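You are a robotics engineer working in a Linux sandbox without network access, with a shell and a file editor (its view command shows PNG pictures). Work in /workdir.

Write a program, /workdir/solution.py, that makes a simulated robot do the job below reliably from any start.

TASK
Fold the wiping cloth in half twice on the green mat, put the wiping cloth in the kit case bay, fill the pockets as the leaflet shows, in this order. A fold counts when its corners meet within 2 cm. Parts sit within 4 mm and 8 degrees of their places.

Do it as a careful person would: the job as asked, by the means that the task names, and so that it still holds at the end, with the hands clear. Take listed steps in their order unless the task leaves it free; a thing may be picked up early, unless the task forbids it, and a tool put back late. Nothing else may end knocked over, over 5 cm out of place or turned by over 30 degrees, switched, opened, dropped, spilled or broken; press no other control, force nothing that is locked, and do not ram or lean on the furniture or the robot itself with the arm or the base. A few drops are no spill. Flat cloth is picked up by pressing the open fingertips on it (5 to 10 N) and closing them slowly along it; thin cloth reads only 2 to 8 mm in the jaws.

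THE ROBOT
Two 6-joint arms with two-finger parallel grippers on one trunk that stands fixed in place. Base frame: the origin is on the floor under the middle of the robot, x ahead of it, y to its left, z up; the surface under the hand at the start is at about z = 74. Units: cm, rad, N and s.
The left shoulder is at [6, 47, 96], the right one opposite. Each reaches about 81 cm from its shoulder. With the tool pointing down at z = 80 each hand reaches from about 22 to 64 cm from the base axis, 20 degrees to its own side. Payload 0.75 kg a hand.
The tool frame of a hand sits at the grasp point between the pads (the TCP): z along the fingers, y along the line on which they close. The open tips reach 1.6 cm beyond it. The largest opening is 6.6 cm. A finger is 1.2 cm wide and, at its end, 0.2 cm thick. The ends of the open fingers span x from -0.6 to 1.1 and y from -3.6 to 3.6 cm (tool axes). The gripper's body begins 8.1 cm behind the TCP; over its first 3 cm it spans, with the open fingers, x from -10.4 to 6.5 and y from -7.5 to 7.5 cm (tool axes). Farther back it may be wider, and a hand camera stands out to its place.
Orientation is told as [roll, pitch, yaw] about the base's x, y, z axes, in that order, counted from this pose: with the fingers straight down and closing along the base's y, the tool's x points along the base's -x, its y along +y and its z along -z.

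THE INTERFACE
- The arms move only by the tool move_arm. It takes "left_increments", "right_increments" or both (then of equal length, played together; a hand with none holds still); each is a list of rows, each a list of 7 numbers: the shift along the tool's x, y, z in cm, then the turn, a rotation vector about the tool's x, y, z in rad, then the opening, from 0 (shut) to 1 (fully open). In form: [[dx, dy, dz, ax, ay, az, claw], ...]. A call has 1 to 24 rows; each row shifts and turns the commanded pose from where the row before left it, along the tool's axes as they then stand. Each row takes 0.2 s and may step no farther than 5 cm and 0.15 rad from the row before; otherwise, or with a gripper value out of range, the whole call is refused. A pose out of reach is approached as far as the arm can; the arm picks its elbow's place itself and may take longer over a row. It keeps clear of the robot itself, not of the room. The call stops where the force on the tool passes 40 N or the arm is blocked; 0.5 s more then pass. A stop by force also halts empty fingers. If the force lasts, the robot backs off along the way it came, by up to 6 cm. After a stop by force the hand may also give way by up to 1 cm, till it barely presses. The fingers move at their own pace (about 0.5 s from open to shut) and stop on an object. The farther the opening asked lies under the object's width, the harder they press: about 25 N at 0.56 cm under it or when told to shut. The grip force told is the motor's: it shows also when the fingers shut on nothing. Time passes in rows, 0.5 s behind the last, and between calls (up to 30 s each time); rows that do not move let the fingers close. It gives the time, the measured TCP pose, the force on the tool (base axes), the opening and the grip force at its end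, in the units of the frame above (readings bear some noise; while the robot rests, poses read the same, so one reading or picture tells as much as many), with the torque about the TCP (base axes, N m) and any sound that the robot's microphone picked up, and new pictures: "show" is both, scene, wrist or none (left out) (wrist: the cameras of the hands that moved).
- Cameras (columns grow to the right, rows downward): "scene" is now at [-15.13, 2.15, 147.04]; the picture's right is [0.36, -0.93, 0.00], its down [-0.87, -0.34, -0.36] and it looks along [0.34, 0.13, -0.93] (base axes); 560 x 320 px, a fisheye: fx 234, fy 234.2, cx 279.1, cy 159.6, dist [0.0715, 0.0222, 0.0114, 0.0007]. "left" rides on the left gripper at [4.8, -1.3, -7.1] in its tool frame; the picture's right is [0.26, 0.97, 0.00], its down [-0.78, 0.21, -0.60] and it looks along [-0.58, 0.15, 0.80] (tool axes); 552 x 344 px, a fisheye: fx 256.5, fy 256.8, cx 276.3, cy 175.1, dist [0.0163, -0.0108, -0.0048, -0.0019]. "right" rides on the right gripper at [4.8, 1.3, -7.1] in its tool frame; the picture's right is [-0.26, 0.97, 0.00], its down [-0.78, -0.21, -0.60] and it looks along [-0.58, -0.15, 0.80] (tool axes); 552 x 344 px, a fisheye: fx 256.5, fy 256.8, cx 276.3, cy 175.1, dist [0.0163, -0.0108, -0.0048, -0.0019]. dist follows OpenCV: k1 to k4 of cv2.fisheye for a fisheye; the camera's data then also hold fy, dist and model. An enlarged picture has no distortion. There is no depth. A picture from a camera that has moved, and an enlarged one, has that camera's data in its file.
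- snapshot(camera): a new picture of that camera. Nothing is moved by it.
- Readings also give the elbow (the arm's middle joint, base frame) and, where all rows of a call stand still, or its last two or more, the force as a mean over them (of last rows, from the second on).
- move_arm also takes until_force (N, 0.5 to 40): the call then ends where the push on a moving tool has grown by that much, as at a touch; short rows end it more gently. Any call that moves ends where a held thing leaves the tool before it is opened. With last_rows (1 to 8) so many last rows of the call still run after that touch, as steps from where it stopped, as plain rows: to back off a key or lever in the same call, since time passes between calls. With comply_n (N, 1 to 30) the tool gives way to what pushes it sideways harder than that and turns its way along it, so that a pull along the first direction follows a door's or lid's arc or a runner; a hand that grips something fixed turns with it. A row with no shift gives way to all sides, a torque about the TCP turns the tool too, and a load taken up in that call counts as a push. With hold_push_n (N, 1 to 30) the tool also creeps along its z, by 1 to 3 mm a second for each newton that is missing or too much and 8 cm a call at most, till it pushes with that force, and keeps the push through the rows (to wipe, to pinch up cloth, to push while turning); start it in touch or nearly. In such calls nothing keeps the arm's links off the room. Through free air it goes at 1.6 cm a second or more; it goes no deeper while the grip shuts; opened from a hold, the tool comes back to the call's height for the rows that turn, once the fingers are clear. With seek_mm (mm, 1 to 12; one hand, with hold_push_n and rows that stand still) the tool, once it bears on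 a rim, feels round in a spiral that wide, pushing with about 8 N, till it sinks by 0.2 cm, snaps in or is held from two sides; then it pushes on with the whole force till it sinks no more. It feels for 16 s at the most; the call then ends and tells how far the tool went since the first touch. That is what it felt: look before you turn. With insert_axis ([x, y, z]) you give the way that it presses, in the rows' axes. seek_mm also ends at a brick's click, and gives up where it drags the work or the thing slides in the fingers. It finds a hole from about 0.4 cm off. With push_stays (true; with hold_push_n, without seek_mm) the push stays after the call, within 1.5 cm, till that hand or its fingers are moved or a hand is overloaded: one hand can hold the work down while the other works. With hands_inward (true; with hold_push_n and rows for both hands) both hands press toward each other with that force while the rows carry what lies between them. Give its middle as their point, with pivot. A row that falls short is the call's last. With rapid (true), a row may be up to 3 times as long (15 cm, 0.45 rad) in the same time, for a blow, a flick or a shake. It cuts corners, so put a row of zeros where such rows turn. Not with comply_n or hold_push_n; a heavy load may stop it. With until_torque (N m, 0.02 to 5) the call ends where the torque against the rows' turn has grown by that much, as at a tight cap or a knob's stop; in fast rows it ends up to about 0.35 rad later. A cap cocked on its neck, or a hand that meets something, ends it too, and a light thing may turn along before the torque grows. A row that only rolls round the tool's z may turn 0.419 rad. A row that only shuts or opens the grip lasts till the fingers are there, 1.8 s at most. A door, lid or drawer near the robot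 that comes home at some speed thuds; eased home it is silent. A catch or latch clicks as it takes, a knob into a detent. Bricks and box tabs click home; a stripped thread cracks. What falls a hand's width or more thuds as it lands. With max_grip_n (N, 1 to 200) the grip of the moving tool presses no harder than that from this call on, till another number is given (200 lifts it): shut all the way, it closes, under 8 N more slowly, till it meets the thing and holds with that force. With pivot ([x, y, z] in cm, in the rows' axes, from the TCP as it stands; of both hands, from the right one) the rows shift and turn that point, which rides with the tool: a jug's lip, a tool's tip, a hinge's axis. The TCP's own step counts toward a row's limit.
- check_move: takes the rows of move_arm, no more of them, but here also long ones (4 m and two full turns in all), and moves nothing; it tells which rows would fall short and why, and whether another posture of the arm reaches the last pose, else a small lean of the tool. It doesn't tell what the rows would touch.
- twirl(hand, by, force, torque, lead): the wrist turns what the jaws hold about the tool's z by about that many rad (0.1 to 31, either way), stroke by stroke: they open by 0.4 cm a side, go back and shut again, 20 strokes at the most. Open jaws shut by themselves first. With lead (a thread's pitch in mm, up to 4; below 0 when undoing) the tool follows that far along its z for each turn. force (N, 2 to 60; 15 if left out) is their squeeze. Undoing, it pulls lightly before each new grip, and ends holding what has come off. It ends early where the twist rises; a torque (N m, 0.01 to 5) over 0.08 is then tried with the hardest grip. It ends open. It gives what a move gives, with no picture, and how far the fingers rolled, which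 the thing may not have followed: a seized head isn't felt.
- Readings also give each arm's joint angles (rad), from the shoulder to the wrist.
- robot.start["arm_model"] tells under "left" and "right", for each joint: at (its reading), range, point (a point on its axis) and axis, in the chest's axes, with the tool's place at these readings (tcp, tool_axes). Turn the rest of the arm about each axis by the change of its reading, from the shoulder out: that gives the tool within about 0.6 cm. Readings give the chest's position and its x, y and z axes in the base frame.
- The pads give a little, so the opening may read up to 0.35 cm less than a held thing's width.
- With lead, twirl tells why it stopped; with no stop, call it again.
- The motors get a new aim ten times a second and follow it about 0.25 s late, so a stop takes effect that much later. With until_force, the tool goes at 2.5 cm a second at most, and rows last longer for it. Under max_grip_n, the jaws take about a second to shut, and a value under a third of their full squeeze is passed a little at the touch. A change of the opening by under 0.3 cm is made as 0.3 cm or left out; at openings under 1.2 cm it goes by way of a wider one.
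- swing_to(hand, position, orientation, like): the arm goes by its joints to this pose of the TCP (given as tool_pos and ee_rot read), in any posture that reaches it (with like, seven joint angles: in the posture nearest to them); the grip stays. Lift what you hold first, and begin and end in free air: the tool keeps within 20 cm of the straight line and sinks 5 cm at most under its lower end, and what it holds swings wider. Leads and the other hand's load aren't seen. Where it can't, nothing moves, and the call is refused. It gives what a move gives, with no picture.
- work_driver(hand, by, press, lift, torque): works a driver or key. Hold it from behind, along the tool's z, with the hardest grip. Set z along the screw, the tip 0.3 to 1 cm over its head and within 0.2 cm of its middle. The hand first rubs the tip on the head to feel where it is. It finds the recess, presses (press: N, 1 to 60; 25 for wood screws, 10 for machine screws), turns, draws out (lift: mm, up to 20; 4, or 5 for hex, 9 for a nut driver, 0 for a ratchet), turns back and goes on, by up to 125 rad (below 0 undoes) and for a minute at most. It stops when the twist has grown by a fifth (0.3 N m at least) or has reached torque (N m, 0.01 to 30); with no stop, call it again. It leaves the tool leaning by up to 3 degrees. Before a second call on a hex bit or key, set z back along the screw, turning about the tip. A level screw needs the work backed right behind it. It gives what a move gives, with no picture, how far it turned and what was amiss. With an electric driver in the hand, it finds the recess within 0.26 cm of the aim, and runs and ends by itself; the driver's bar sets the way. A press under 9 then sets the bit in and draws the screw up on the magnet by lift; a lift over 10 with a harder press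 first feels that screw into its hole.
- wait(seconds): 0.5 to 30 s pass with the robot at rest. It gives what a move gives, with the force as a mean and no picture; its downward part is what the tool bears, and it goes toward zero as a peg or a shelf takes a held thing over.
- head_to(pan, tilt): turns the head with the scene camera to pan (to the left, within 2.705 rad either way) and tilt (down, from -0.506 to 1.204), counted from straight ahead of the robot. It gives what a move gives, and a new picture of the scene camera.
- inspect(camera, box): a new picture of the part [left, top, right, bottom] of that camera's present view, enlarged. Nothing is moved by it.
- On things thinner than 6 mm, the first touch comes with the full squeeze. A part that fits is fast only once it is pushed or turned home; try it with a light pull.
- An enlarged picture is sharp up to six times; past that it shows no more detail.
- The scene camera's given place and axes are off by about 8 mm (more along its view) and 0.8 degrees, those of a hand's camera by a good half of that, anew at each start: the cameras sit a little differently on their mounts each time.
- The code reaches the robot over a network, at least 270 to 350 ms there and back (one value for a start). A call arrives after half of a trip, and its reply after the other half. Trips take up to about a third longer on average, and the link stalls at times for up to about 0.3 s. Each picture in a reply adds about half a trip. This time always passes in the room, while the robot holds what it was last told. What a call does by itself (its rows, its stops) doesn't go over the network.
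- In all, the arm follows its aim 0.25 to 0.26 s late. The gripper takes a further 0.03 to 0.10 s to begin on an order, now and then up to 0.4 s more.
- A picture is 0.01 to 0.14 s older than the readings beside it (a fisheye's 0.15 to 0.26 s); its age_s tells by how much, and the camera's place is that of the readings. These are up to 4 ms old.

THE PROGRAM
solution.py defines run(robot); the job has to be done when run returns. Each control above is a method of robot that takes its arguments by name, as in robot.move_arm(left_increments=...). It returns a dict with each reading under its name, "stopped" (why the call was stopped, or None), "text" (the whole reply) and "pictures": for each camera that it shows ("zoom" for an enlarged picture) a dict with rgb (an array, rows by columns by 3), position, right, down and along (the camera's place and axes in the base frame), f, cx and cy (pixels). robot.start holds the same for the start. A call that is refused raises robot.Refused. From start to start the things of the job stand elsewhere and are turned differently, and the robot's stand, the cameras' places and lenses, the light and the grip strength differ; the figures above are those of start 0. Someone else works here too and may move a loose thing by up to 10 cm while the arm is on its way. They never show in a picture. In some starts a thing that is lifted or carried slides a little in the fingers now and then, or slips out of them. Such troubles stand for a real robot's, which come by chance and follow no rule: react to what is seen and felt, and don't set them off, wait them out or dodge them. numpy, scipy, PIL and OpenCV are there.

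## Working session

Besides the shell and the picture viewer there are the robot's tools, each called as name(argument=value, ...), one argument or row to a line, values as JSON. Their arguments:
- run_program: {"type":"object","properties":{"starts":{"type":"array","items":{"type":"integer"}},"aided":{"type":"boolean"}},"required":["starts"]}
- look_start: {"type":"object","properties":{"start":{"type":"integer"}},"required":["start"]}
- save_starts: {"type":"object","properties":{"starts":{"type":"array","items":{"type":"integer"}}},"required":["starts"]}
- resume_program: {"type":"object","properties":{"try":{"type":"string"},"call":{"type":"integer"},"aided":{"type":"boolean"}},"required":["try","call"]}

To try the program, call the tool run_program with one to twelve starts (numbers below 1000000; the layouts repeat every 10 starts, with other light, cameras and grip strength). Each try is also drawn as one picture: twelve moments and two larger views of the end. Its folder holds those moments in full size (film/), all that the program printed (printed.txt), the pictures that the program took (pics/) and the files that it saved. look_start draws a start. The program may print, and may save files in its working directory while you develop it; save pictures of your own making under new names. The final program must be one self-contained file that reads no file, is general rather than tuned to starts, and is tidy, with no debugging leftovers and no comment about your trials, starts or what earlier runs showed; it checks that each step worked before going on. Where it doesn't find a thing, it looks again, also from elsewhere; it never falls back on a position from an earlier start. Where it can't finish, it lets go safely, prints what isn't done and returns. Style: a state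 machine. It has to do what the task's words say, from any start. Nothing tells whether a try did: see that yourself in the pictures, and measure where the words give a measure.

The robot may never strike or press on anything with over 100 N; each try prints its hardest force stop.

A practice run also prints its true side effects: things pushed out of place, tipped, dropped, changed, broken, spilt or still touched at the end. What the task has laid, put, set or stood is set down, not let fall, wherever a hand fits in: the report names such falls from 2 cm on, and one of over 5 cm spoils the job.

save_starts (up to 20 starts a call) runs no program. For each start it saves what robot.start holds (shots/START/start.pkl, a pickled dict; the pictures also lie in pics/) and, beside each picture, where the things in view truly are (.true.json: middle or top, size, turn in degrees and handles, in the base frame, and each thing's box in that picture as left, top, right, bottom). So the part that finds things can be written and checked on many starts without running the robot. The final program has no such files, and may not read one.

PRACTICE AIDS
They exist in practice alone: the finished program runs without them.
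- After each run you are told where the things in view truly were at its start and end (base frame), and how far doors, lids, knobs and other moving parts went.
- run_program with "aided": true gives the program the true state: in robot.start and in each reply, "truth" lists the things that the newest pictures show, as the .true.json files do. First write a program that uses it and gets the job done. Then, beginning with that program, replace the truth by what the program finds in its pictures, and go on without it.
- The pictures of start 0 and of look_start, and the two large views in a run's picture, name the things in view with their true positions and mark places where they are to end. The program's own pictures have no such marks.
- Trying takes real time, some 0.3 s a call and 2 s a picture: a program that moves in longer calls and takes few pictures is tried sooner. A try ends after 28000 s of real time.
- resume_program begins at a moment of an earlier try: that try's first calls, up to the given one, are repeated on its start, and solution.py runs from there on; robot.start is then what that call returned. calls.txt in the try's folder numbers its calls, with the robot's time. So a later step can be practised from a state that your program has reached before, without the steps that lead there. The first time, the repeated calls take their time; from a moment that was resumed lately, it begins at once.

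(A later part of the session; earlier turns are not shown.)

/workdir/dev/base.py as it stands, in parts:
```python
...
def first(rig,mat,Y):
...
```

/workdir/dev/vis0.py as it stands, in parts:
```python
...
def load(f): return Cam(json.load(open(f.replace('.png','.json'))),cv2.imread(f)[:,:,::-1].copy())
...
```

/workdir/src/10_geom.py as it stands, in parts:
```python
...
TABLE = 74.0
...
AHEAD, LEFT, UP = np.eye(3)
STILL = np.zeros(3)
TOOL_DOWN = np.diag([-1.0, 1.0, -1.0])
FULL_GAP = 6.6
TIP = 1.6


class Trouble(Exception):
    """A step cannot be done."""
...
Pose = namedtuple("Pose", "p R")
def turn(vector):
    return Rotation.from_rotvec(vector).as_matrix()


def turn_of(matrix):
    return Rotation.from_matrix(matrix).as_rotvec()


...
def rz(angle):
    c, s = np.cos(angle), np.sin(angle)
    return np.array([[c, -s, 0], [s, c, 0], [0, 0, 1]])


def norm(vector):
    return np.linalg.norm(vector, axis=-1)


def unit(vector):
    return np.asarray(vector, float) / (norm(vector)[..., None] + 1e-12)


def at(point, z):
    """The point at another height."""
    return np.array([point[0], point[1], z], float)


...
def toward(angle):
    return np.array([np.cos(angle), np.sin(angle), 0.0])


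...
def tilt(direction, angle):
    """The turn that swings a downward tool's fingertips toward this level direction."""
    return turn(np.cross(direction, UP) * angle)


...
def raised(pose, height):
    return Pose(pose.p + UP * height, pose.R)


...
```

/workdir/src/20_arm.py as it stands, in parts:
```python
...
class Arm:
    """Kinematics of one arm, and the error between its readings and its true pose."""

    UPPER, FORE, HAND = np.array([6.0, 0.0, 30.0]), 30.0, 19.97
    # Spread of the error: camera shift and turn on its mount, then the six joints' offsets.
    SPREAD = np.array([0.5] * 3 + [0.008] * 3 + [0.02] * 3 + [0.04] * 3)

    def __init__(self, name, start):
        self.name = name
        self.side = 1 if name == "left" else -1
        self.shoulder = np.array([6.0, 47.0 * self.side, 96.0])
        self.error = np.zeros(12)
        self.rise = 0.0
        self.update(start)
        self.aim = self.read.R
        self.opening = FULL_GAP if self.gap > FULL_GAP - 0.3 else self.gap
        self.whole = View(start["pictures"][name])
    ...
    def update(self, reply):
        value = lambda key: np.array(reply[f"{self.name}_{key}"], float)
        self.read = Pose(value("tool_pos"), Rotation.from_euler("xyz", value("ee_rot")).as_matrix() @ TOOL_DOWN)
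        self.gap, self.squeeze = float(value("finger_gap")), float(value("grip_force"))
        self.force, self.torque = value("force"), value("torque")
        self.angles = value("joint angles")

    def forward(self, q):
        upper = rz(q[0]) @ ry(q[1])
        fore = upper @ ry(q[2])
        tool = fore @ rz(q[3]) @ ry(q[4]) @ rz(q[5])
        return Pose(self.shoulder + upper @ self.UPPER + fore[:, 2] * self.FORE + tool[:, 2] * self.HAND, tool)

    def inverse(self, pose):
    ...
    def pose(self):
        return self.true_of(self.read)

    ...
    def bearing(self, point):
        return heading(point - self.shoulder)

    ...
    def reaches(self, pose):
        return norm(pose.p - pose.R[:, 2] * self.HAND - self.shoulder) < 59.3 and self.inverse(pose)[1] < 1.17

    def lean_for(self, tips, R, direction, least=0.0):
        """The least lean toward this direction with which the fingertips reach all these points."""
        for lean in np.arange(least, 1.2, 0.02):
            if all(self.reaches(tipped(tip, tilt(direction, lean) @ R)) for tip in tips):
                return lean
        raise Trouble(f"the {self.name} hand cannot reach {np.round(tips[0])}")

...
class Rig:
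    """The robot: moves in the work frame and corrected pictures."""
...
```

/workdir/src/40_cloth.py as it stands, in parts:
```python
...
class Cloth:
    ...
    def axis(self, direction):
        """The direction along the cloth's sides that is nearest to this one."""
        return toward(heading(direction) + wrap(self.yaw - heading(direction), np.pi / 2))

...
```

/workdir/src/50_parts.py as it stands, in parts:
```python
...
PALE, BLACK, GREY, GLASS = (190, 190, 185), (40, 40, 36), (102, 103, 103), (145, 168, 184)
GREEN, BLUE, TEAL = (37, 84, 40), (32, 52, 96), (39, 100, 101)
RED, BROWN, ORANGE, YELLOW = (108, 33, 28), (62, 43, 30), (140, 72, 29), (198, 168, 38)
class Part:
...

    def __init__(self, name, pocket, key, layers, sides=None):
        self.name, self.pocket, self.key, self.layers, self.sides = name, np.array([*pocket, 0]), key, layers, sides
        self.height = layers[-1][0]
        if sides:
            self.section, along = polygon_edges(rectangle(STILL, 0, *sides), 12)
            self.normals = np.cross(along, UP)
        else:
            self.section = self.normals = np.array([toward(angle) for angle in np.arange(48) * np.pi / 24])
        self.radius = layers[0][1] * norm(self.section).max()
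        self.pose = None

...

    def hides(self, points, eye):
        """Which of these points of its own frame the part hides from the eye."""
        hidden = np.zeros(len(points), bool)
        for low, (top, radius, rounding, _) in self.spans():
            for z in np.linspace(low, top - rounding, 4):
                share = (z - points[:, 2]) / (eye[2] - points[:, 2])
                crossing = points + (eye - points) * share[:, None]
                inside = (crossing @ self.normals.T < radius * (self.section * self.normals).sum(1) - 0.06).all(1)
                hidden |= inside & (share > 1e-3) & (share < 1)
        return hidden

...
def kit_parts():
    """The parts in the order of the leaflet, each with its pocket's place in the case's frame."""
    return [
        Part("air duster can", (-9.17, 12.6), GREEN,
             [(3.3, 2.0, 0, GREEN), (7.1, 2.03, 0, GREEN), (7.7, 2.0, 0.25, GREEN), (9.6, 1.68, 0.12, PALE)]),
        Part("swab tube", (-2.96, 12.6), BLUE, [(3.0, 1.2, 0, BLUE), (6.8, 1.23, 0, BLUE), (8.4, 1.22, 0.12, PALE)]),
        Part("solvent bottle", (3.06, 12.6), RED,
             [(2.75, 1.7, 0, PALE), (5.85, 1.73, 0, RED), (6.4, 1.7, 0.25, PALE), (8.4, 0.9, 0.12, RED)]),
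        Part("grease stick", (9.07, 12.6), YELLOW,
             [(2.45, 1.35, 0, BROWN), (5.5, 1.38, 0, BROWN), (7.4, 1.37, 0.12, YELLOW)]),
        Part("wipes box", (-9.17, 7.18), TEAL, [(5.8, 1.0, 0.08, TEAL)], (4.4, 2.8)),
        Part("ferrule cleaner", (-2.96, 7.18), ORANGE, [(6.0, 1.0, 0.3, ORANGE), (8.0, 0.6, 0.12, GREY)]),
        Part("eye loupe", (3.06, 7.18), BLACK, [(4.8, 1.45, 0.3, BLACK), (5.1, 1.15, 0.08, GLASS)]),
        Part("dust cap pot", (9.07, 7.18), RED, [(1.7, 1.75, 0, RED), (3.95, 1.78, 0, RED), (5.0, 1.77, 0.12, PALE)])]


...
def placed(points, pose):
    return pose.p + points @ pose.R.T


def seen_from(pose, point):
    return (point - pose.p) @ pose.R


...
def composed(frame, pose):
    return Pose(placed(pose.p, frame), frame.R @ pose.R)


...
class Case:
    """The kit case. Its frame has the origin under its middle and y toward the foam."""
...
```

View /workdir/view/a.png

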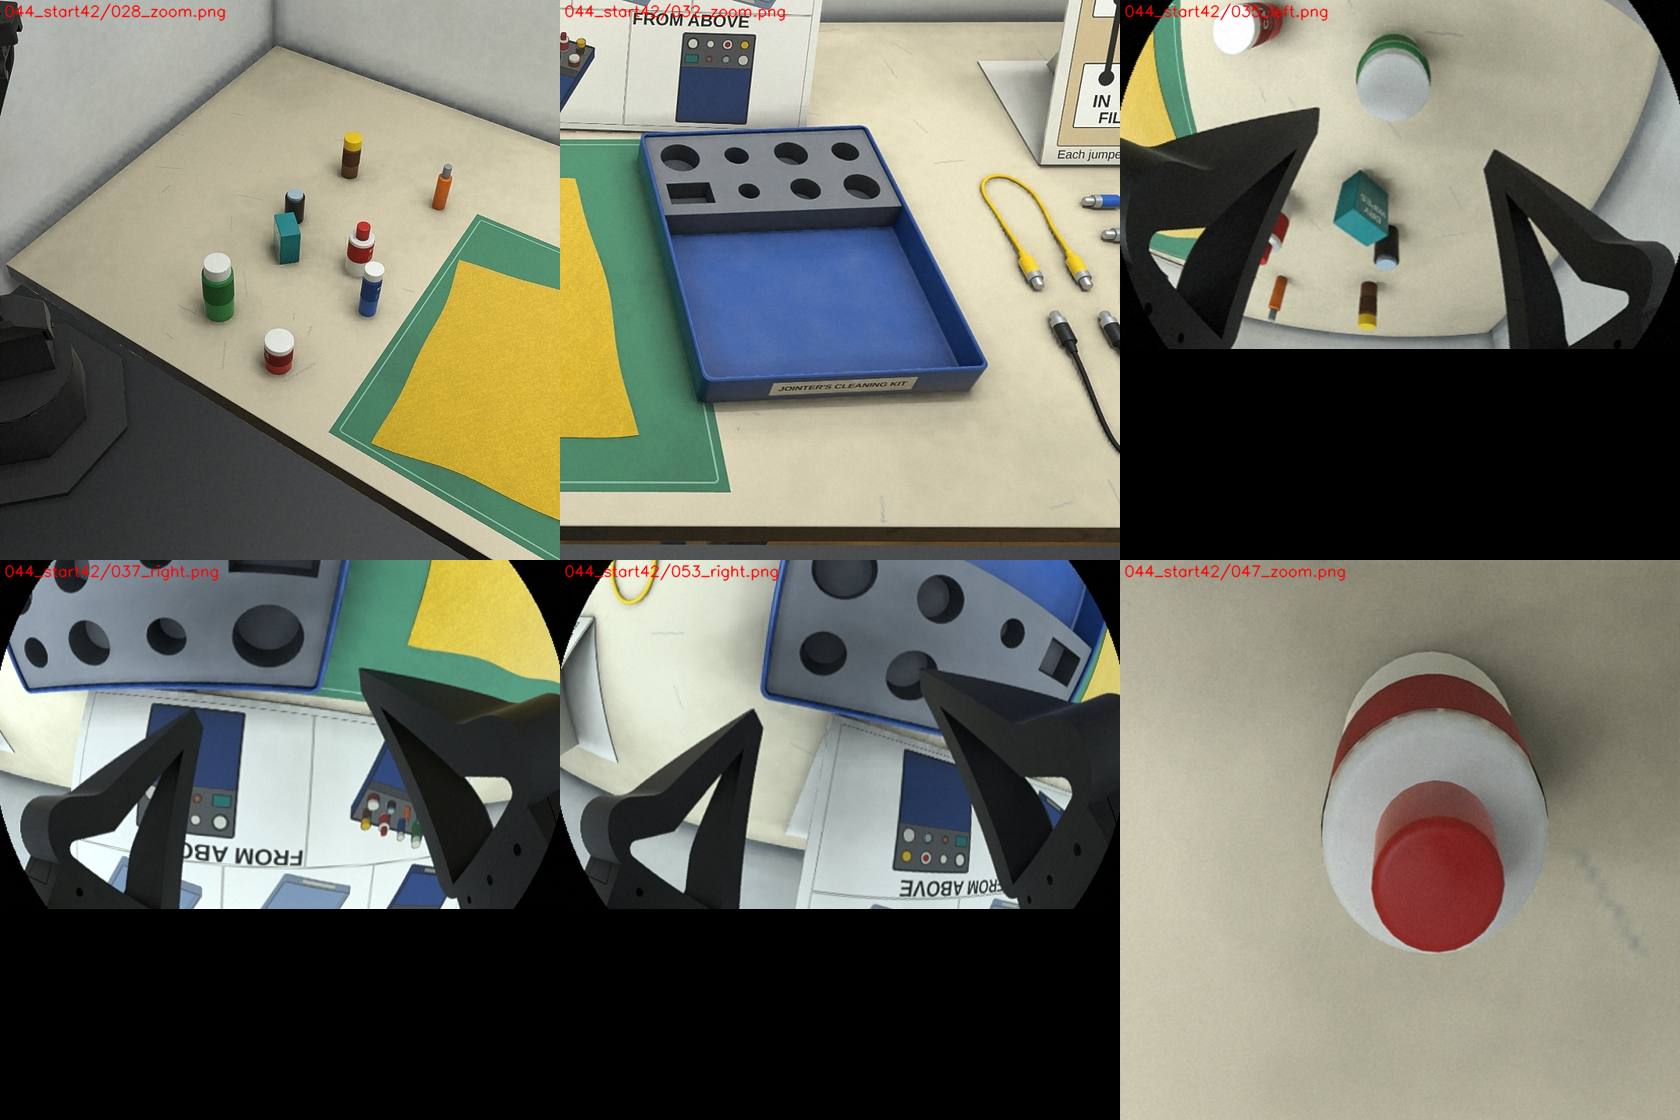

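```bash
cd /workdir; python3 - <<'E'
import re
s=open('src/20_arm.py').read()
s=s.replace('''    SPREAD = np.array([0.5] * 3 + [0.008] * 3 + [0.02] * 3 + [0.04] * 3)
''','''    SPREAD = np.array([0.5] * 3 + [0.008] * 3 + [0.02] * 3 + [0.04] * 3)
    # Joint ranges, with the wrist kept bent away from its singular posture.
    LOW, HIGH = np.array([-3.0, -1.8, 0.05, -2.2, 0.2, -2.9]), np.array([3.0, 1.2, 3.0, 2.2, 2.15, 2.9])
''')
s=s.replace('''    def lean_for(self''','''    def margin(self, pose):
        """How far, in rad, the joints are from their limits at this pose."""
        q = self.inverse(pose)
        return min((q - self.LOW).min(), (self.HIGH - q).min()) if self.reaches(pose) else -1.0

    def swing(self, goal):
        """Poses that lead to the goal with the joints turning evenly."""
        begin, end = self.inverse(self.pose), self.inverse(goal)
        return [self.forward(q) for q in np.linspace(begin, end, int(abs(end - begin).max() / 0.12) + 2)[1:]]

    def lean_for(self''')
open('src/20_arm.py','w').write(s)
s=open('src/50_parts.py').read()
s=s.replace('''    def __init__(self, name, pocket, key, layers, sides=None):
        self.name, self.pocket, self.key, self.layers, self.sides = name, np.array([*pocket, 0]), key, layers, sides
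        self.height = layers[-1][0]
''','''    def __init__(self, name, pocket, hold, key, layers, sides=None):
        self.name, self.pocket, self.hold = name, np.array([*pocket, 0]), hold
        self.key, self.layers, self.sides, self.height = key, layers, sides, layers[-1][0]
''')
s=s.replace('''    def hides(self''','''    def width(self, direction):
        return np.ptp(self.section @ direction) * self.layers[0][1]

    def hull(self):
        """Points that enclose the part, in its frame."""
        return np.concatenate([self.section[::4] * self.layers[0][1] + UP * z for z in np.linspace(0, self.height, 5)])

    def hides(self''')
for a,b in (('(-9.17, 12.6), GREEN','(-9.17, 12.6), 5.2, GREEN'),('(-2.96, 12.6), BLUE, [','(-2.96, 12.6), 5.2, BLUE,\n             ['),('(3.06, 12.6), RED','(3.06, 12.6), 4.2, RED'),('(9.07, 12.6), YELLOW','(9.07, 12.6), 4.4, YELLOW'),
 ('(-9.17, 7.18), TEAL','(-9.17, 7.18), 3.8, TEAL'),('(-2.96, 7.18), ORANGE','(-2.96, 7.18), 4.0, ORANGE'),('(3.06, 7.18), BLACK','(3.06, 7.18), 3.4, BLACK'),('(9.07, 7.18), RED, [','(9.07, 7.18), 3.4, RED,\n             [')):
    assert a in s; s=s.replace(a,b)
s=s.replace('''each with its pocket's place in the case's frame."""''','''with their pockets in the case's frame and the fingertips' height."""''')
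open('src/50_parts.py','w').write(s)
E
cat > src/60_grips.py <<'E'


# ---------------------------------------------------------------- planning grips

class Block:
    """A convex obstacle, bounded by planes that are given as outward normals and points on them."""

    def __init__(self, normals, points):
        self.normals = unit(normals)
        self.offsets = (self.normals * points).sum(1)

    def distance(self, points):
        return (points @ self.normals.T - self.offsets).max(-1).min()


def part_block(part):
    normals = np.r_[part.normals[::4], [UP, -UP]] @ part.pose.R.T
    return Block(normals, placed(np.r_[part.section[::4] * part.layers[0][1], [UP * part.height, STILL]], part.pose))


def case_block(case):
    corners = case.corners(case.RIM)
    return Block(np.r_[np.cross(np.roll(corners, -1, 0) - corners, UP), [UP]], np.r_[corners, corners[:1]])


def room_blocks(case):
    """The wall on the left, the robot's stand, and the cards that stand behind the mat and the case."""
    card = [-1.0, 0.0, 0.36]
    corners = case.corners(0)
    return [Block([-LEFT], [[0, 73, 0]]), Block([AHEAD, UP], [[18, 0, 83]]),
            Block([card, LEFT, -LEFT], [[61, 12, TABLE]] * 2 + [[0, corners[:, 1].max() + 12, 0]]),
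            Block([card, LEFT], [[max(61, corners[:, 0].max()), 12, TABLE]])]


def box_points(low, high):
    axes = [np.linspace(a, b, int((b - a) / 2) + 2) for a, b in zip(low, high)]
    return np.stack(np.meshgrid(*axes), -1).reshape(-1, 3)


def hand_points(arm, gap):
    """Points that fill the fingers, the crossbar, the camera, its mount and the wrist, in the tool's frame."""
    fingers = [(x * min(0.6 + 0.4 * back, 3.4), side * (gap / 2 + y * min(0.25 + 0.4 * back, 2.6)), TIP - back)
               for back in range(10) for x in (-1, -0.4, 0.4, 1) for y in (0, 1) for side in (-1, 1)]
    return np.concatenate([fingers, box_points((-2.2, -7.5, -10), (2.2, 7.5, -7.6)),
                           box_points((3, -1.3, -10.5), (6.5, 1.3, -7.1)) - LEFT * arm.side * 1.3,
                           box_points((-10.4, -2.6, -15), (-3, 2.6, -9.5)), box_points((-3.5, -3, -21), (4, 3, -11))])


def clearance(points, pose, blocks):
    points = placed(points, pose)
    return min(block.distance(points) for block in blocks)


def between(begin, end, count=8):
    spin = turn_of(end.R @ begin.R.T)
    return [Pose(begin.p + (end.p - begin.p) * t, turn(spin * t) @ begin.R) for t in np.linspace(0, 1, count)]


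def grip_on(part, yaw, lean):
    """The tool's pose in the part's frame, with the fingers closing square to its axis."""
    R = tilt(toward(yaw), lean) @ rz(yaw) @ TOOL_DOWN
    return Pose(UP * (part.hold + 1.0) - R[:, 2] * (TIP - 1.0), R)


def backed(pose, height=SAFE_HEIGHT):
    """The pose drawn back along the fingers until their tips are at this height."""
    return Pose(pose.p + pose.R[:, 2] * ((height - pose.p[2]) / pose.R[2, 2] - TIP), pose.R)


def grip_options(arm, part, pose, yaws, lean, spare, blocks):
    """The (cost, yaw, tool pose) of each usable grip on the part at this pose, the best first."""
    options = []
    for yaw in yaws:
        tool = composed(pose, grip_on(part, yaw, lean))
        if tool.R[2, 2] > -0.55 or abs(tool.R[2, 1]) > 0.1:
            continue
        margin = min(arm.margin(each) for each in (tool, raised(tool, 11), backed(tool)))
        if margin < 0.02:
            continue
        points = hand_points(arm, min(part.width(toward(yaw + np.pi / 2)) + spare, FULL_GAP))
        room = min(clearance(points, each, blocks) for each in between(tool, backed(tool), 4) + [raised(tool, 4)])
        if room > 0.4 and placed(points, tool)[:, 2].min() > TABLE + 0.1:
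            wrist = arm.inverse(tool)[3:]
            options.append((2 / min(room, 3) + 0.05 / min(margin, 0.25) + 0.15 * norm(wrist[::2]), yaw, tool))
    return sorted(options, key=lambda option: option[0])


def carrying_path(arm, part, grip, begin, end, blocks):
    """The lowest clear way for a held part from one tool pose to another, or None."""
    points = np.r_[hand_points(arm, 2 * part.radius), seen_from(grip, part.hull())]
    for lift in range(4, 16):
        path = between(raised(begin, lift), raised(end, max(3, lift + begin.p[2] - end.p[2])), 12)
        angles = np.array([arm.inverse(pose) for pose in path])
        if min(arm.margin(pose) for pose in path) < 0 or abs(np.diff(angles, axis=0)).max() > 0.7:
            return None
        rooms = [clearance(points, pose, blocks) for pose in path]
        if min(rooms[1:-1]) > min(2.5, rooms[0], rooms[-1]) and min(rooms) > 1.5:
            return path
    return None


Transfer = namedtuple("Transfer", "grip end path")


def plan_transfer(arm, part, target, blocks, rim=()):
    """A grip that suits the part both where it is and at the target, with the way between; or None."""
    plans = []
    for lean in (0.0, 0.1, 0.2, 0.3, 0.4, 0.5, 0.6, 0.7, 0.78, 0.86, 0.94):
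        for yaws in ([(0, np.pi), (np.pi / 2, -np.pi / 2)] if part.sides else [np.arange(24) * np.pi / 12]):
            takes = grip_options(arm, part, part.pose, yaws, lean, TAKING_ROOM, [*blocks, *rim])
            puts = grip_options(arm, part, target, yaws, lean, LEAVING_ROOM, blocks) if takes else []
            plans += [(take[0] + put[0] + 2 * lean, grip_on(part, take[1], lean), take[2], put[2])
                      for take in takes[:6] for put in puts[:6]]
        if plans and min(plan[0] for plan in plans) < 2 * lean + 2:
            break
    for _, grip, begin, end in sorted(plans, key=lambda plan: plan[0])[:40]:
        path = carrying_path(arm, part, grip, begin, end, [*blocks, *rim])
        if path:
            return Transfer(grip, end, path)
    return None
E
python3 - <<'E'
s=open('/workdir/src/10_geom.py').read()
s=s.replace("TIP = 1.6\n","TIP = 1.6\nSAFE_HEIGHT = TABLE + 12.0\nTAKING_ROOM, LEAVING_ROOM = 2.2, 1.2\n")
open('/workdir/src/10_geom.py','w').write(s)
E
cat > dev/plan_t.py <<'E'
exec(open('/workdir/dev/load.py').read())
import time
def world(no):
    T={}
    for f in sorted(glob.glob(f'/workdir/shots/{no}/pics/*.true.json')):
        d=json.load(open(f)); T.update({t['name']:t for t in (d if isinstance(d,list) else d['things'])})
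    class F: start=pickle.load(open('/workdir/shots/%d/start.pkl'%no,'rb'))
    rig=Rig(F()); parts=kit_parts()
    for p in parts: p.pose=Pose(at(T[p.name]['centre'],74),rz(np.radians(T[p.name]['yaw'])))
    C=Case(parts); C.pose=Pose(at(T['kit case']['centre'],74),rz(np.radians(T['kit case']['yaw'])))
    return rig,parts,C
def desc(a,part,pl,blocks):
    if not pl: return 'NONE'
    b=composed(part.pose,pl.grip); hp=hand_points(a,2*part.radius+2.2)
    return 'lean %.2f room %.1f q %s -> q %s room %.1f lift %.0f'%(np.arccos(-pl.grip.R[2,2]),clearance(hp,b,blocks),a.inverse(b)[3:].round(1),a.inverse(pl.end)[3:].round(1),clearance(hand_points(a,2*part.radius+1.2),pl.end,blocks),pl.path[0].p[2]-b.p[2])
if __name__=='__main__':
  for no in range(10):
    rig,parts,C=world(no); L,R=rig.arms; print(no)
    for p in parts:
        t=time.time(); blocks=[part_block(o) for o in parts if o is not p]+room_blocks(C)
        S=np.array([34,0,74.]); S=Pose(S,rz(R.bearing(S)+np.pi/2))
        a=desc(L,p,plan_transfer(L,p,S,blocks,[case_block(C)]),blocks); p.pose=S
        goal=composed(C.pose,Pose(p.pocket+UP*.4,np.eye(3)))
        b=desc(R,p,plan_transfer(R,p,goal,blocks,[case_block(C)]),blocks); p.pose=goal
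        print('  %-6s'%p.name[:6],a,'|',b,'%.1f'%(time.time()-t))
E
python3 dev/plan_t.py
```

```text
0
  air du lean 0.60 room 5.9 q [-0.1  0.6  0.1] -> q [ 0.8  0.5 -1.3] room 4.7 lift 4 | lean 0.00 room 8.4 q [0.  1.2 0. ] -> q [0.  0.7 0. ] room 8.4 lift 7 0.3
  swab t lean 0.00 room 7.3 q [0.  0.6 0. ] -> q [0.  1.2 0. ] room 8.4 lift 4 | lean 0.00 room 8.4 q [0.  1.2 0. ] -> q [ 0.   0.7 -0.9] room 1.7 lift 7 0.5
  solven lean 0.00 room 4.5 q [0.  1.1 0.1] -> q [0.  1.2 0. ] room 8.4 lift 8 | lean 0.00 room 8.4 q [0.  1.2 0. ] -> q [ 0.   0.8 -0.8] room 2.6 lift 7 0.3
  grease lean 0.00 room 5.6 q [ 0.   0.9 -0. ] -> q [0.  1.2 0. ] room 8.4 lift 4 | lean 0.00 room 8.4 q [0.  1.2 0. ] -> q [ 0.   0.9 -0.7] room 2.0 lift 7 0.4
  wipes  lean 0.00 room 1.7 q [ 0.   0.7 -0.1] -> q [0.  1.2 1.1] room 7.1 lift 4 | lean 0.00 room 8.1 q [0.  1.2 0. ] -> q [0.  0.7 0.4] room 1.4 lift 13 0.2
  ferrul lean 0.00 room 5.0 q [ 0.   1.2 -0.1] -> q [0.  1.2 0. ] room 7.3 lift 8 | lean 0.00 room 8.4 q [0.  1.2 0. ] -> q [0.  0.8 0.3] room 1.1 lift 12 0.9
  eye lo lean 0.00 room 6.9 q [0.  0.6 0.1] -> q [0.  1.2 0. ] room 6.7 lift 4 | lean 0.00 room 8.4 q [0.  1.2 0. ] -> q [0.  0.8 0.7] room 1.0 lift 12 0.9
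  dust c lean 0.00 room 13.8 q [0.  0.9 0. ] -> q [0.  1.2 0. ] room 6.7 lift 4 | lean 0.00 room 8.4 q [0.  1.2 0. ] -> q [0.  0.9 0.8] room 1.0 lift 11 0.8
1
  air du lean 0.00 room 2.9 q [ 0.   1.1 -0.4] -> q [0.  1.2 0. ] room 8.4 lift 10 | lean 0.10 room 7.9 q [-0.  1.  0.] -> q [ 0.1  1.2 -0.7] room 2.9 lift 7 0.4
  swab t lean 0.00 room 3.7 q [0.  0.7 0.1] -> q [0.  1.2 0. ] room 8.4 lift 4 | lean 0.10 room 7.9 q [-0.  1.  0.] -> q [ 0.1  1.1 -1.1] room 2.1 lift 13 0.5
  solven lean 0.00 room 4.6 q [0.  0.7 0. ] -> q [0.  1.2 0. ] room 8.4 lift 4 | lean 0.00 room 8.4 q [0.  1.2 0. ] -> q [ 0.   1.1 -1.2] room 2.6 lift 12 0.4
  grease lean 0.00 room 1.6 q [ 0.   0.9 -0.1] -> q [0.  1.2 0. ] room 8.4 lift 9 | lean 0.00 room 8.4 q [0.  1.2 0. ] -> q [ 0.   1.  -1.3] room 2.0 lift 12 0.8
  wipes  lean 0.00 room 5.0 q [ 0.   0.9 -0.7] -> q [ 0.   1.2 -0.5] room 9.1 lift 4 | lean 0.20 room 7.4 q [-0.   0.8  0. ] -> q [-0.2  0.9  0.8] room 2.3 lift 7 0.1
  ferrul lean 0.40 room 1.3 q [ 0.1  0.9 -0.2] -> q [-0.   0.5  0.1] room 6.5 lift 8 | lean 0.00 room 8.4 q [0.  1.2 0. ] -> q [0.  1.  0.3] room 1.1 lift 9 0.9
  eye lo lean 0.00 room 5.6 q [0. 1. 0.] -> q [0.  1.2 0. ] room 8.4 lift 4 | lean 0.00 room 8.4 q [0.  1.2 0. ] -> q [0.  1.  0.5] room 1.0 lift 11 0.9
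  dust c lean 0.20 room 7.7 q [ 0.   1.  -0.1] -> q [-0.   0.8  0. ] room 7.4 lift 4 | lean 0.10 room 7.9 q [-0.  1.  0.] -> q [-0.1  0.8  0.4] room 1.2 lift 8 0.9
2
  air du lean 0.00 room 4.5 q [0.  0.6 0.1] -> q [0.  1.2 0. ] room 8.4 lift 8 | lean 0.30 room 6.9 q [-0.   0.7  0. ] -> q [-0.   1.   0.1] room 4.0 lift 7 0.4
  swab t lean 0.00 room 3.0 q [ 0.   0.9 -1.1] -> q [0.  1.2 0. ] room 8.4 lift 4 | lean 0.40 room 6.4 q [-0.   0.5  0. ] -> q [ 0.4  1.  -1.1] room 2.4 lift 13 0.8
  solven lean 0.00 room 3.4 q [ 0.  1. -0.] -> q [0.  1.2 0. ] room 8.4 lift 4 | lean 0.30 room 6.9 q [-0.   0.7  0. ] -> q [ 0.3  1.1 -1.1] room 2.5 lift 12 0.6
  grease lean 0.30 room 5.7 q [-0.   0.9  0.1] -> q [-0.   0.7  0. ] room 6.9 lift 4 | lean 0.20 room 7.4 q [-0.   0.9  0. ] -> q [ 0.2  1.2 -1.1] room 1.8 lift 12 0.5
  wipes  lean 0.00 room 2.9 q [ 0.   0.8 -0.9] -> q [ 0.   1.2 -0.5] room 9.1 lift 4 | lean 0.20 room 7.4 q [-0.   0.8  0. ] -> q [-0.1  1.   0.5] room 2.3 lift 7 0.1
  ferrul lean 0.40 room 8.3 q [ 0.1  0.9 -0.2] -> q [-0.   0.5  0.1] room 6.5 lift 4 | lean 0.00 room 8.4 q [0.  1.2 0. ] -> q [0.  1.2 0. ] room 1.1 lift 9 0.7
  eye lo lean 0.00 room 17.4 q [ 0.  1. -0.] -> q [0.  1.2 0. ] room 8.4 lift 4 | lean 0.00 room 8.4 q [0.  1.2 0. ] -> q [0.  1.2 0.2] room 1.0 lift 11 0.9
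  dust c lean 0.00 room 6.1 q [ 0.   0.6 -0.1] -> q [0.  1.2 0. ] room 8.4 lift 4 | lean 0.10 room 7.9 q [-0.  1.  0.] -> q [-0.   1.   0.1] room 1.2 lift 8 0.8
3
  air du lean 0.00 room 3.8 q [ 0.   1.  -0.1] -> q [0.  1.2 0. ] room 8.4 lift 4 | lean 0.00 room 8.4 q [0.  1.2 0. ] -> q [ 0.   1.3 -2.3] room 2.8 lift 7 0.4
  swab t lean 0.00 room 3.0 q [ 0.   0.6 -0. ] -> q [0.  1.2 0. ] room 8.4 lift 4 | lean 0.00 room 8.4 q [0.  1.2 0. ] -> q [ 0.   1.2 -1.3] room 1.6 lift 13 0.6
  solven lean 0.30 room 1.7 q [ 0.   0.9 -0. ] -> q [-0.   0.7  0. ] room 6.9 lift 5 | lean 0.20 room 7.4 q [-0.   0.9  0. ] -> q [ 0.2  1.  -1.1] room 1.9 lift 12 0.8
  grease lean 0.00 room 6.6 q [0.  1.2 0.1] -> q [0.  1.2 0. ] room 8.4 lift 4 | lean 0.20 room 7.4 q [-0.   0.9  0. ] -> q [ 0.2  1.  -1.2] room 1.8 lift 12 0.7
  wipes  lean 0.00 room 4.3 q [ 0.   0.6 -1. ] -> q [ 0.   1.2 -0.5] room 9.1 lift 4 | lean 0.20 room 7.4 q [-0.   0.8  0. ] -> q [-0.1  0.8  0.5] room 2.3 lift 7 0.1
  ferrul lean 0.00 room 2.0 q [ 0.   0.5 -0.4] -> q [0.  1.2 0. ] room 8.4 lift 4 | lean 0.00 room 8.4 q [0.  1.2 0. ] -> q [0. 1. 0.] room 1.1 lift 9 0.9
  eye lo lean 0.00 room 13.4 q [0.  0.7 0.1] -> q [0.  1.2 0. ] room 8.4 lift 4 | lean 0.00 room 8.4 q [0.  1.2 0. ] -> q [0.  1.  0.1] room 1.0 lift 11 0.9
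  dust c lean 0.30 room 21.4 q [-0.   0.9  0.1] -> q [-0.   0.7  0. ] room 6.9 lift 4 | lean 0.10 room 7.9 q [-0.  1.  0.] -> q [-0.   0.8  0. ] room 1.2 lift 11 0.8
4
  air du lean 0.00 room 3.0 q [ 0.   0.6 -1.2] -> q [0.  1.2 0. ] room 8.4 lift 11 | lean 0.00 room 8.4 q [0.  1.2 0. ] -> q [ 0.   0.6 -0.1] room 5.3 lift 7 0.3
  swab t lean 0.50 room 5.1 q [-0.   0.8  0. ] -> q [-0.   0.4  0.1] room 6.0 lift 4 | lean 0.00 room 8.4 q [0.  1.2 0. ] -> q [ 0.   0.6 -1.4] room 1.7 lift 7 0.5
  solven lean 0.00 room 3.1 q [ 0.   1.2 -0.1] -> q [0.  1.2 0. ] room 8.4 lift 4 | lean 0.00 room 8.4 q [0.  1.2 0. ] -> q [ 0.   0.6 -1.1] room 2.6 lift 7 0.4
  grease lean 0.00 room 1.8 q [ 0.   0.5 -0.5] -> q [0.  1.2 0. ] room 8.4 lift 9 | lean 0.00 room 8.4 q [0.  1.2 0. ] -> q [ 0.   0.6 -0.9] room 2.0 lift 7 0.8
  wipes  lean 0.00 room 3.4 q [ 0.   0.6 -0.2] -> q [0.  1.2 1.1] room 8.4 lift 11 | lean 0.00 room 8.4 q [0.  1.2 0. ] -> q [ 0.   0.6 -0.1] room 1.4 lift 7 0.2
  ferrul lean 0.00 room 3.7 q [0.  0.7 0.1] -> q [0.  1.2 0. ] room 8.4 lift 4 | lean 0.00 room 8.4 q [0.  1.2 0. ] -> q [0.  0.6 0.2] room 1.1 lift 7 0.8
  eye lo lean 0.00 room 6.1 q [0.  0.8 0.1] -> q [0.  1.2 0. ] room 8.4 lift 4 | lean 0.00 room 8.4 q [0.  1.2 0. ] -> q [0.  0.6 0.4] room 1.0 lift 7 0.8
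  dust c lean 0.00 room 21.6 q [0.  1.  0.1] -> q [0.  1.2 0. ] room 8.4 lift 4 | lean 0.00 room 8.4 q [0.  1.2 0. ] -> q [0.  0.7 0.5] room 1.0 lift 7 0.9
5
  air du lean 0.10 room 3.0 q [-0.   1.2  0. ] -> q [-0.  1.  0.] room 7.9 lift 4 | lean 0.00 room 8.4 q [0.  1.2 0. ] -> q [0.  1.1 0.9] room 2.5 lift 7 0.2
  swab t lean 0.00 room 3.5 q [0.  0.9 0.1] -> q [0.  1.2 0. ] room 8.4 lift 4 | lean 0.10 room 7.9 q [-0.  1.  0.] -> q [ 0.   0.8 -0.1] room 2.1 lift 7 0.5
  solven lean 0.40 room 2.4 q [ 0.1  0.9 -0.2] -> q [-0.   0.5  0.1] room 6.5 lift 4 | lean 0.00 room 8.4 q [0.  1.2 0. ] -> q [ 0.   0.8 -0.1] room 2.6 lift 7 0.3
  grease lean 0.40 room 7.3 q [ 0.   0.9 -0. ] -> q [-0.   0.5  0.1] room 6.5 lift 4 | lean 0.00 room 8.4 q [0.  1.2 0. ] -> q [ 0.   0.7 -0.2] room 2.0 lift 7 0.4
  wipes  lean 0.00 room 8.3 q [ 0.   0.9 -0.1] -> q [ 0.   1.2 -0.5] room 9.1 lift 4 | lean 0.20 room 7.4 q [-0.   0.8  0. ] -> q [-0.2  1.1  1.8] room 2.3 lift 7 0.1
  ferrul lean 0.00 room 4.2 q [ 0.   0.6 -0.1] -> q [0.  1.2 0. ] room 8.4 lift 8 | lean 0.00 room 8.4 q [0.  1.2 0. ] -> q [0.  0.9 1.3] room 1.1 lift 7 0.9
  eye lo lean 0.78 room 4.4 q [-0.2  0.5  0.2] -> q [-0.9  1.2  2. ] room 13.6 lift 15 | lean 0.00 room 8.4 q [0.  1.2 0. ] -> q [0.  0.8 1.6] room 1.0 lift 7 1.1
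  dust c lean 0.00 room 10.2 q [0.  0.7 0. ] -> q [0.  1.2 0. ] room 8.4 lift 4 | lean 0.10 room 7.9 q [-0.  1.  0.] -> q [-0.2  0.7  1.8] room 1.2 lift 7 0.9
6
  air du lean 0.00 room 4.1 q [ 0.   0.6 -0.1] -> q [0.  1.2 0. ] room 8.4 lift 11 | lean 0.00 room 8.4 q [0.  1.2 0. ] -> q [ 0.   1.3 -2.2] room 3.1 lift 7 0.4
  swab t lean 0.00 room 3.1 q [ 0.   0.9 -0.1] -> q [0.  1.2 0. ] room 8.4 lift 4 | lean 0.10 room 7.9 q [-0.  1.  0.] -> q [ 0.1  1.1 -1.3] room 2.1 lift 13 0.6
  solven lean 0.10 room 4.0 q [ 0.   1.1 -0. ] -> q [-0.  1.  0.] room 7.9 lift 10 | lean 0.00 room 8.4 q [0.  1.2 0. ] -> q [ 0.   1.1 -1.3] room 1.9 lift 12 0.6
  grease lean 0.00 room 3.5 q [ 0.   1.  -1.1] -> q [0.  1.2 0. ] room 8.4 lift 4 | lean 0.00 room 8.4 q [0.  1.2 0. ] -> q [ 0.   1.1 -1.5] room 2.0 lift 12 0.6
  wipes  lean 0.00 room 9.4 q [0.  1.  0.5] -> q [ 0.   1.2 -0.5] room 9.1 lift 4 | lean 0.20 room 7.4 q [-0.   0.8  0. ] -> q [-0.1  0.8  0.6] room 2.3 lift 7 0.1
  ferrul lean 0.00 room 3.7 q [ 0.   0.5 -0.1] -> q [0.  1.2 0. ] room 8.4 lift 8 | lean 0.00 room 8.4 q [0.  1.2 0. ] -> q [0.  1.  0.1] room 1.1 lift 9 0.8
  eye lo lean 0.00 room 3.4 q [0.  0.7 0. ] -> q [0.  1.2 0. ] room 8.4 lift 4 | lean 0.00 room 8.4 q [0.  1.2 0. ] -> q [0.  0.9 0.3] room 1.0 lift 11 0.9
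  dust c lean 0.00 room 3.1 q [ 0.   0.5 -0. ] -> q [0.  1.2 0. ] room 8.4 lift 4 | lean 0.10 room 7.9 q [-0.  1.  0.] -> q [-0.   0.8  0.1] room 1.2 lift 11 0.9
7
  air du lean 0.40 room 2.9 q [-0.2  0.9  0.5] -> q [-0.   0.5  0.1] room 6.5 lift 4 | lean 0.00 room 8.4 q [0.  1.2 0. ] -> q [ 0.   1.2 -0.1] room 6.8 lift 7 0.2
  swab t lean 0.00 room 3.2 q [ 0.   1.1 -0.5] -> q [0.  1.2 0. ] room 8.4 lift 4 | lean 0.10 room 7.9 q [-0.  1.  0.] -> q [ 0.1  1.  -1.3] room 2.1 lift 13 0.7
  solven lean 0.00 room 8.5 q [0.  1.3 0. ] -> q [0.  1.2 0. ] room 8.4 lift 4 | lean 0.00 room 8.4 q [0.  1.2 0. ] -> q [ 0.   1.  -1.3] room 2.6 lift 13 0.4
  grease lean 0.00 room 5.2 q [ 0.   0.8 -0.1] -> q [0.  1.2 0. ] room 8.4 lift 8 | lean 0.00 room 8.4 q [0.  1.2 0. ] -> q [ 0.   1.  -1.4] room 2.0 lift 12 0.6
  wipes  lean 0.00 room -0.2 q [0.  0.5 0.4] -> q [ 0.   1.2 -0.5] room 9.1 lift 4 | lean 0.20 room 7.4 q [-0.   0.8  0. ] -> q [-0.2  0.7  0.7] room 2.3 lift 7 0.2
  ferrul lean 0.00 room 1.2 q [ 0.   0.5 -0.6] -> q [0.  1.2 0. ] room 8.4 lift 4 | lean 0.00 room 8.4 q [0.  1.2 0. ] -> q [0.  0.9 0.1] room 1.1 lift 9 1.2
  eye lo lean 0.00 room 4.4 q [ 0.   0.6 -0. ] -> q [0.  1.2 0. ] room 8.3 lift 8 | lean 0.00 room 8.4 q [0.  1.2 0. ] -> q [0.  0.9 0.3] room 1.0 lift 11 0.9
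  dust c lean 0.00 room 15.0 q [ 0.   0.8 -0. ] -> q [0.  1.2 0. ] room 8.3 lift 4 | lean 0.10 room 7.9 q [-0.  1.  0.] -> q [-0.   0.7  0.2] room 1.2 lift 11 0.9
8
  air du lean 0.00 room 6.5 q [ 0.   0.9 -0. ] -> q [0.  1.2 0. ] room 8.4 lift 4 | lean 0.20 room 7.4 q [-0.   0.9  0. ] -> q [ 0.1  1.1 -0.7] room 2.8 lift 7 0.4
  swab t lean 0.00 room 6.1 q [ 0.   1.1 -0.1] -> q [0.  1.2 0. ] room 8.4 lift 4 | lean 0.10 room 7.9 q [-0.  1.  0.] -> q [ 0.1  1.2 -1.3] room 2.1 lift 13 0.5
  solven lean 0.70 room 0.6 q [-0.3  0.5  0.4] -> q [-1.   0.7  1.8] room 9.8 lift 5 | lean 0.00 room 8.4 q [0.  1.2 0. ] -> q [ 0.   1.2 -1.3] room 2.4 lift 12 0.4
  grease lean 0.30 room 7.7 q [ 0.   0.9 -0.2] -> q [-0.   0.7  0. ] room 6.9 lift 4 | lean 0.00 room 8.4 q [0.  1.2 0. ] -> q [ 0.   1.2 -1.4] room 2.0 lift 12 0.5
  wipes  lean 0.00 room 5.7 q [ 0.   0.8 -0.3] -> q [ 0.   1.2 -0.5] room 9.1 lift 4 | lean 0.20 room 7.4 q [-0.   0.8  0. ] -> q [-0.1  0.9  0.6] room 2.3 lift 7 0.1
  ferrul lean 0.00 room 2.5 q [0.  0.6 1. ] -> q [0.  1.2 0. ] room 8.4 lift 8 | lean 0.00 room 8.4 q [0.  1.2 0. ] -> q [0.  1.1 0.2] room 1.1 lift 9 0.9
  eye lo lean 0.00 room 6.3 q [0.  0.6 0.1] -> q [0.  1.2 0. ] room 8.4 lift 4 | lean 0.00 room 8.4 q [0.  1.2 0. ] -> q [0.  1.  0.3] room 1.0 lift 11 0.9
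  dust c lean 0.00 room 5.2 q [ 0.   0.6 -0.1] -> q [0.  1.2 0. ] room 8.4 lift 4 | lean 0.10 room 7.9 q [-0.  1.  0.] -> q [-0.   0.8  0.2] room 1.2 lift 8 0.8
9
  air du lean 0.00 room 3.2 q [0.  0.8 0.6] -> q [0.  1.2 0. ] room 8.4 lift 4 | lean 0.00 room 8.4 q [0.  1.2 0. ] -> q [ 0.   1.3 -0.1] room 4.2 lift 7 0.3
  swab t lean 0.00 room 2.4 q [ 0.   0.7 -1.2] -> q [0.  1.2 0. ] room 8.4 lift 11 | lean 0.10 room 7.9 q [-0.  1.  0.] -> q [ 0.1  1.3 -1.6] room 2.1 lift 13 0.7
  solven lean 0.00 room 3.3 q [0.  0.6 0. ] -> q [0.  1.2 0. ] room 8.4 lift 4 | lean 0.00 room 8.4 q [0.  1.2 0. ] -> q [0.  1.3 1.5] room 2.6 lift 13 0.4
  grease lean 0.00 room 2.8 q [0.  0.9 0.3] -> q [0.  1.2 0. ] room 8.4 lift 4 | lean 0.00 room 8.4 q [0.  1.2 0. ] -> q [0.  1.3 1.1] room 1.5 lift 12 0.6
  wipes  lean 0.00 room 7.7 q [ 0.   1.1 -0.1] -> q [ 0.   1.2 -0.5] room 9.1 lift 11 | lean 0.20 room 7.4 q [-0.   0.8  0. ] -> q [-0.1  0.8  0.2] room 2.3 lift 7 0.2
  ferrul lean 0.00 room 7.7 q [ 0.   1.1 -0. ] -> q [0.  1.2 0. ] room 8.4 lift 4 | lean 0.00 room 8.4 q [0.  1.2 0. ] -> q [0.  1.1 0.1] room 1.1 lift 9 0.8
  eye lo NONE | lean 0.00 room 8.4 q [0.  1.2 0. ] -> q [ 0.   1.1 -0.1] room 1.0 lift 11 0.8
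  dust c lean 0.00 room 15.5 q [0.  0.7 0. ] -> q [0.  1.2 0. ] room 8.4 lift 4 | lean 0.10 room 7.9 q [-0.  1.  0.] -> q [ 0.   0.9 -0.2] room 1.2 lift 11 0.8
```

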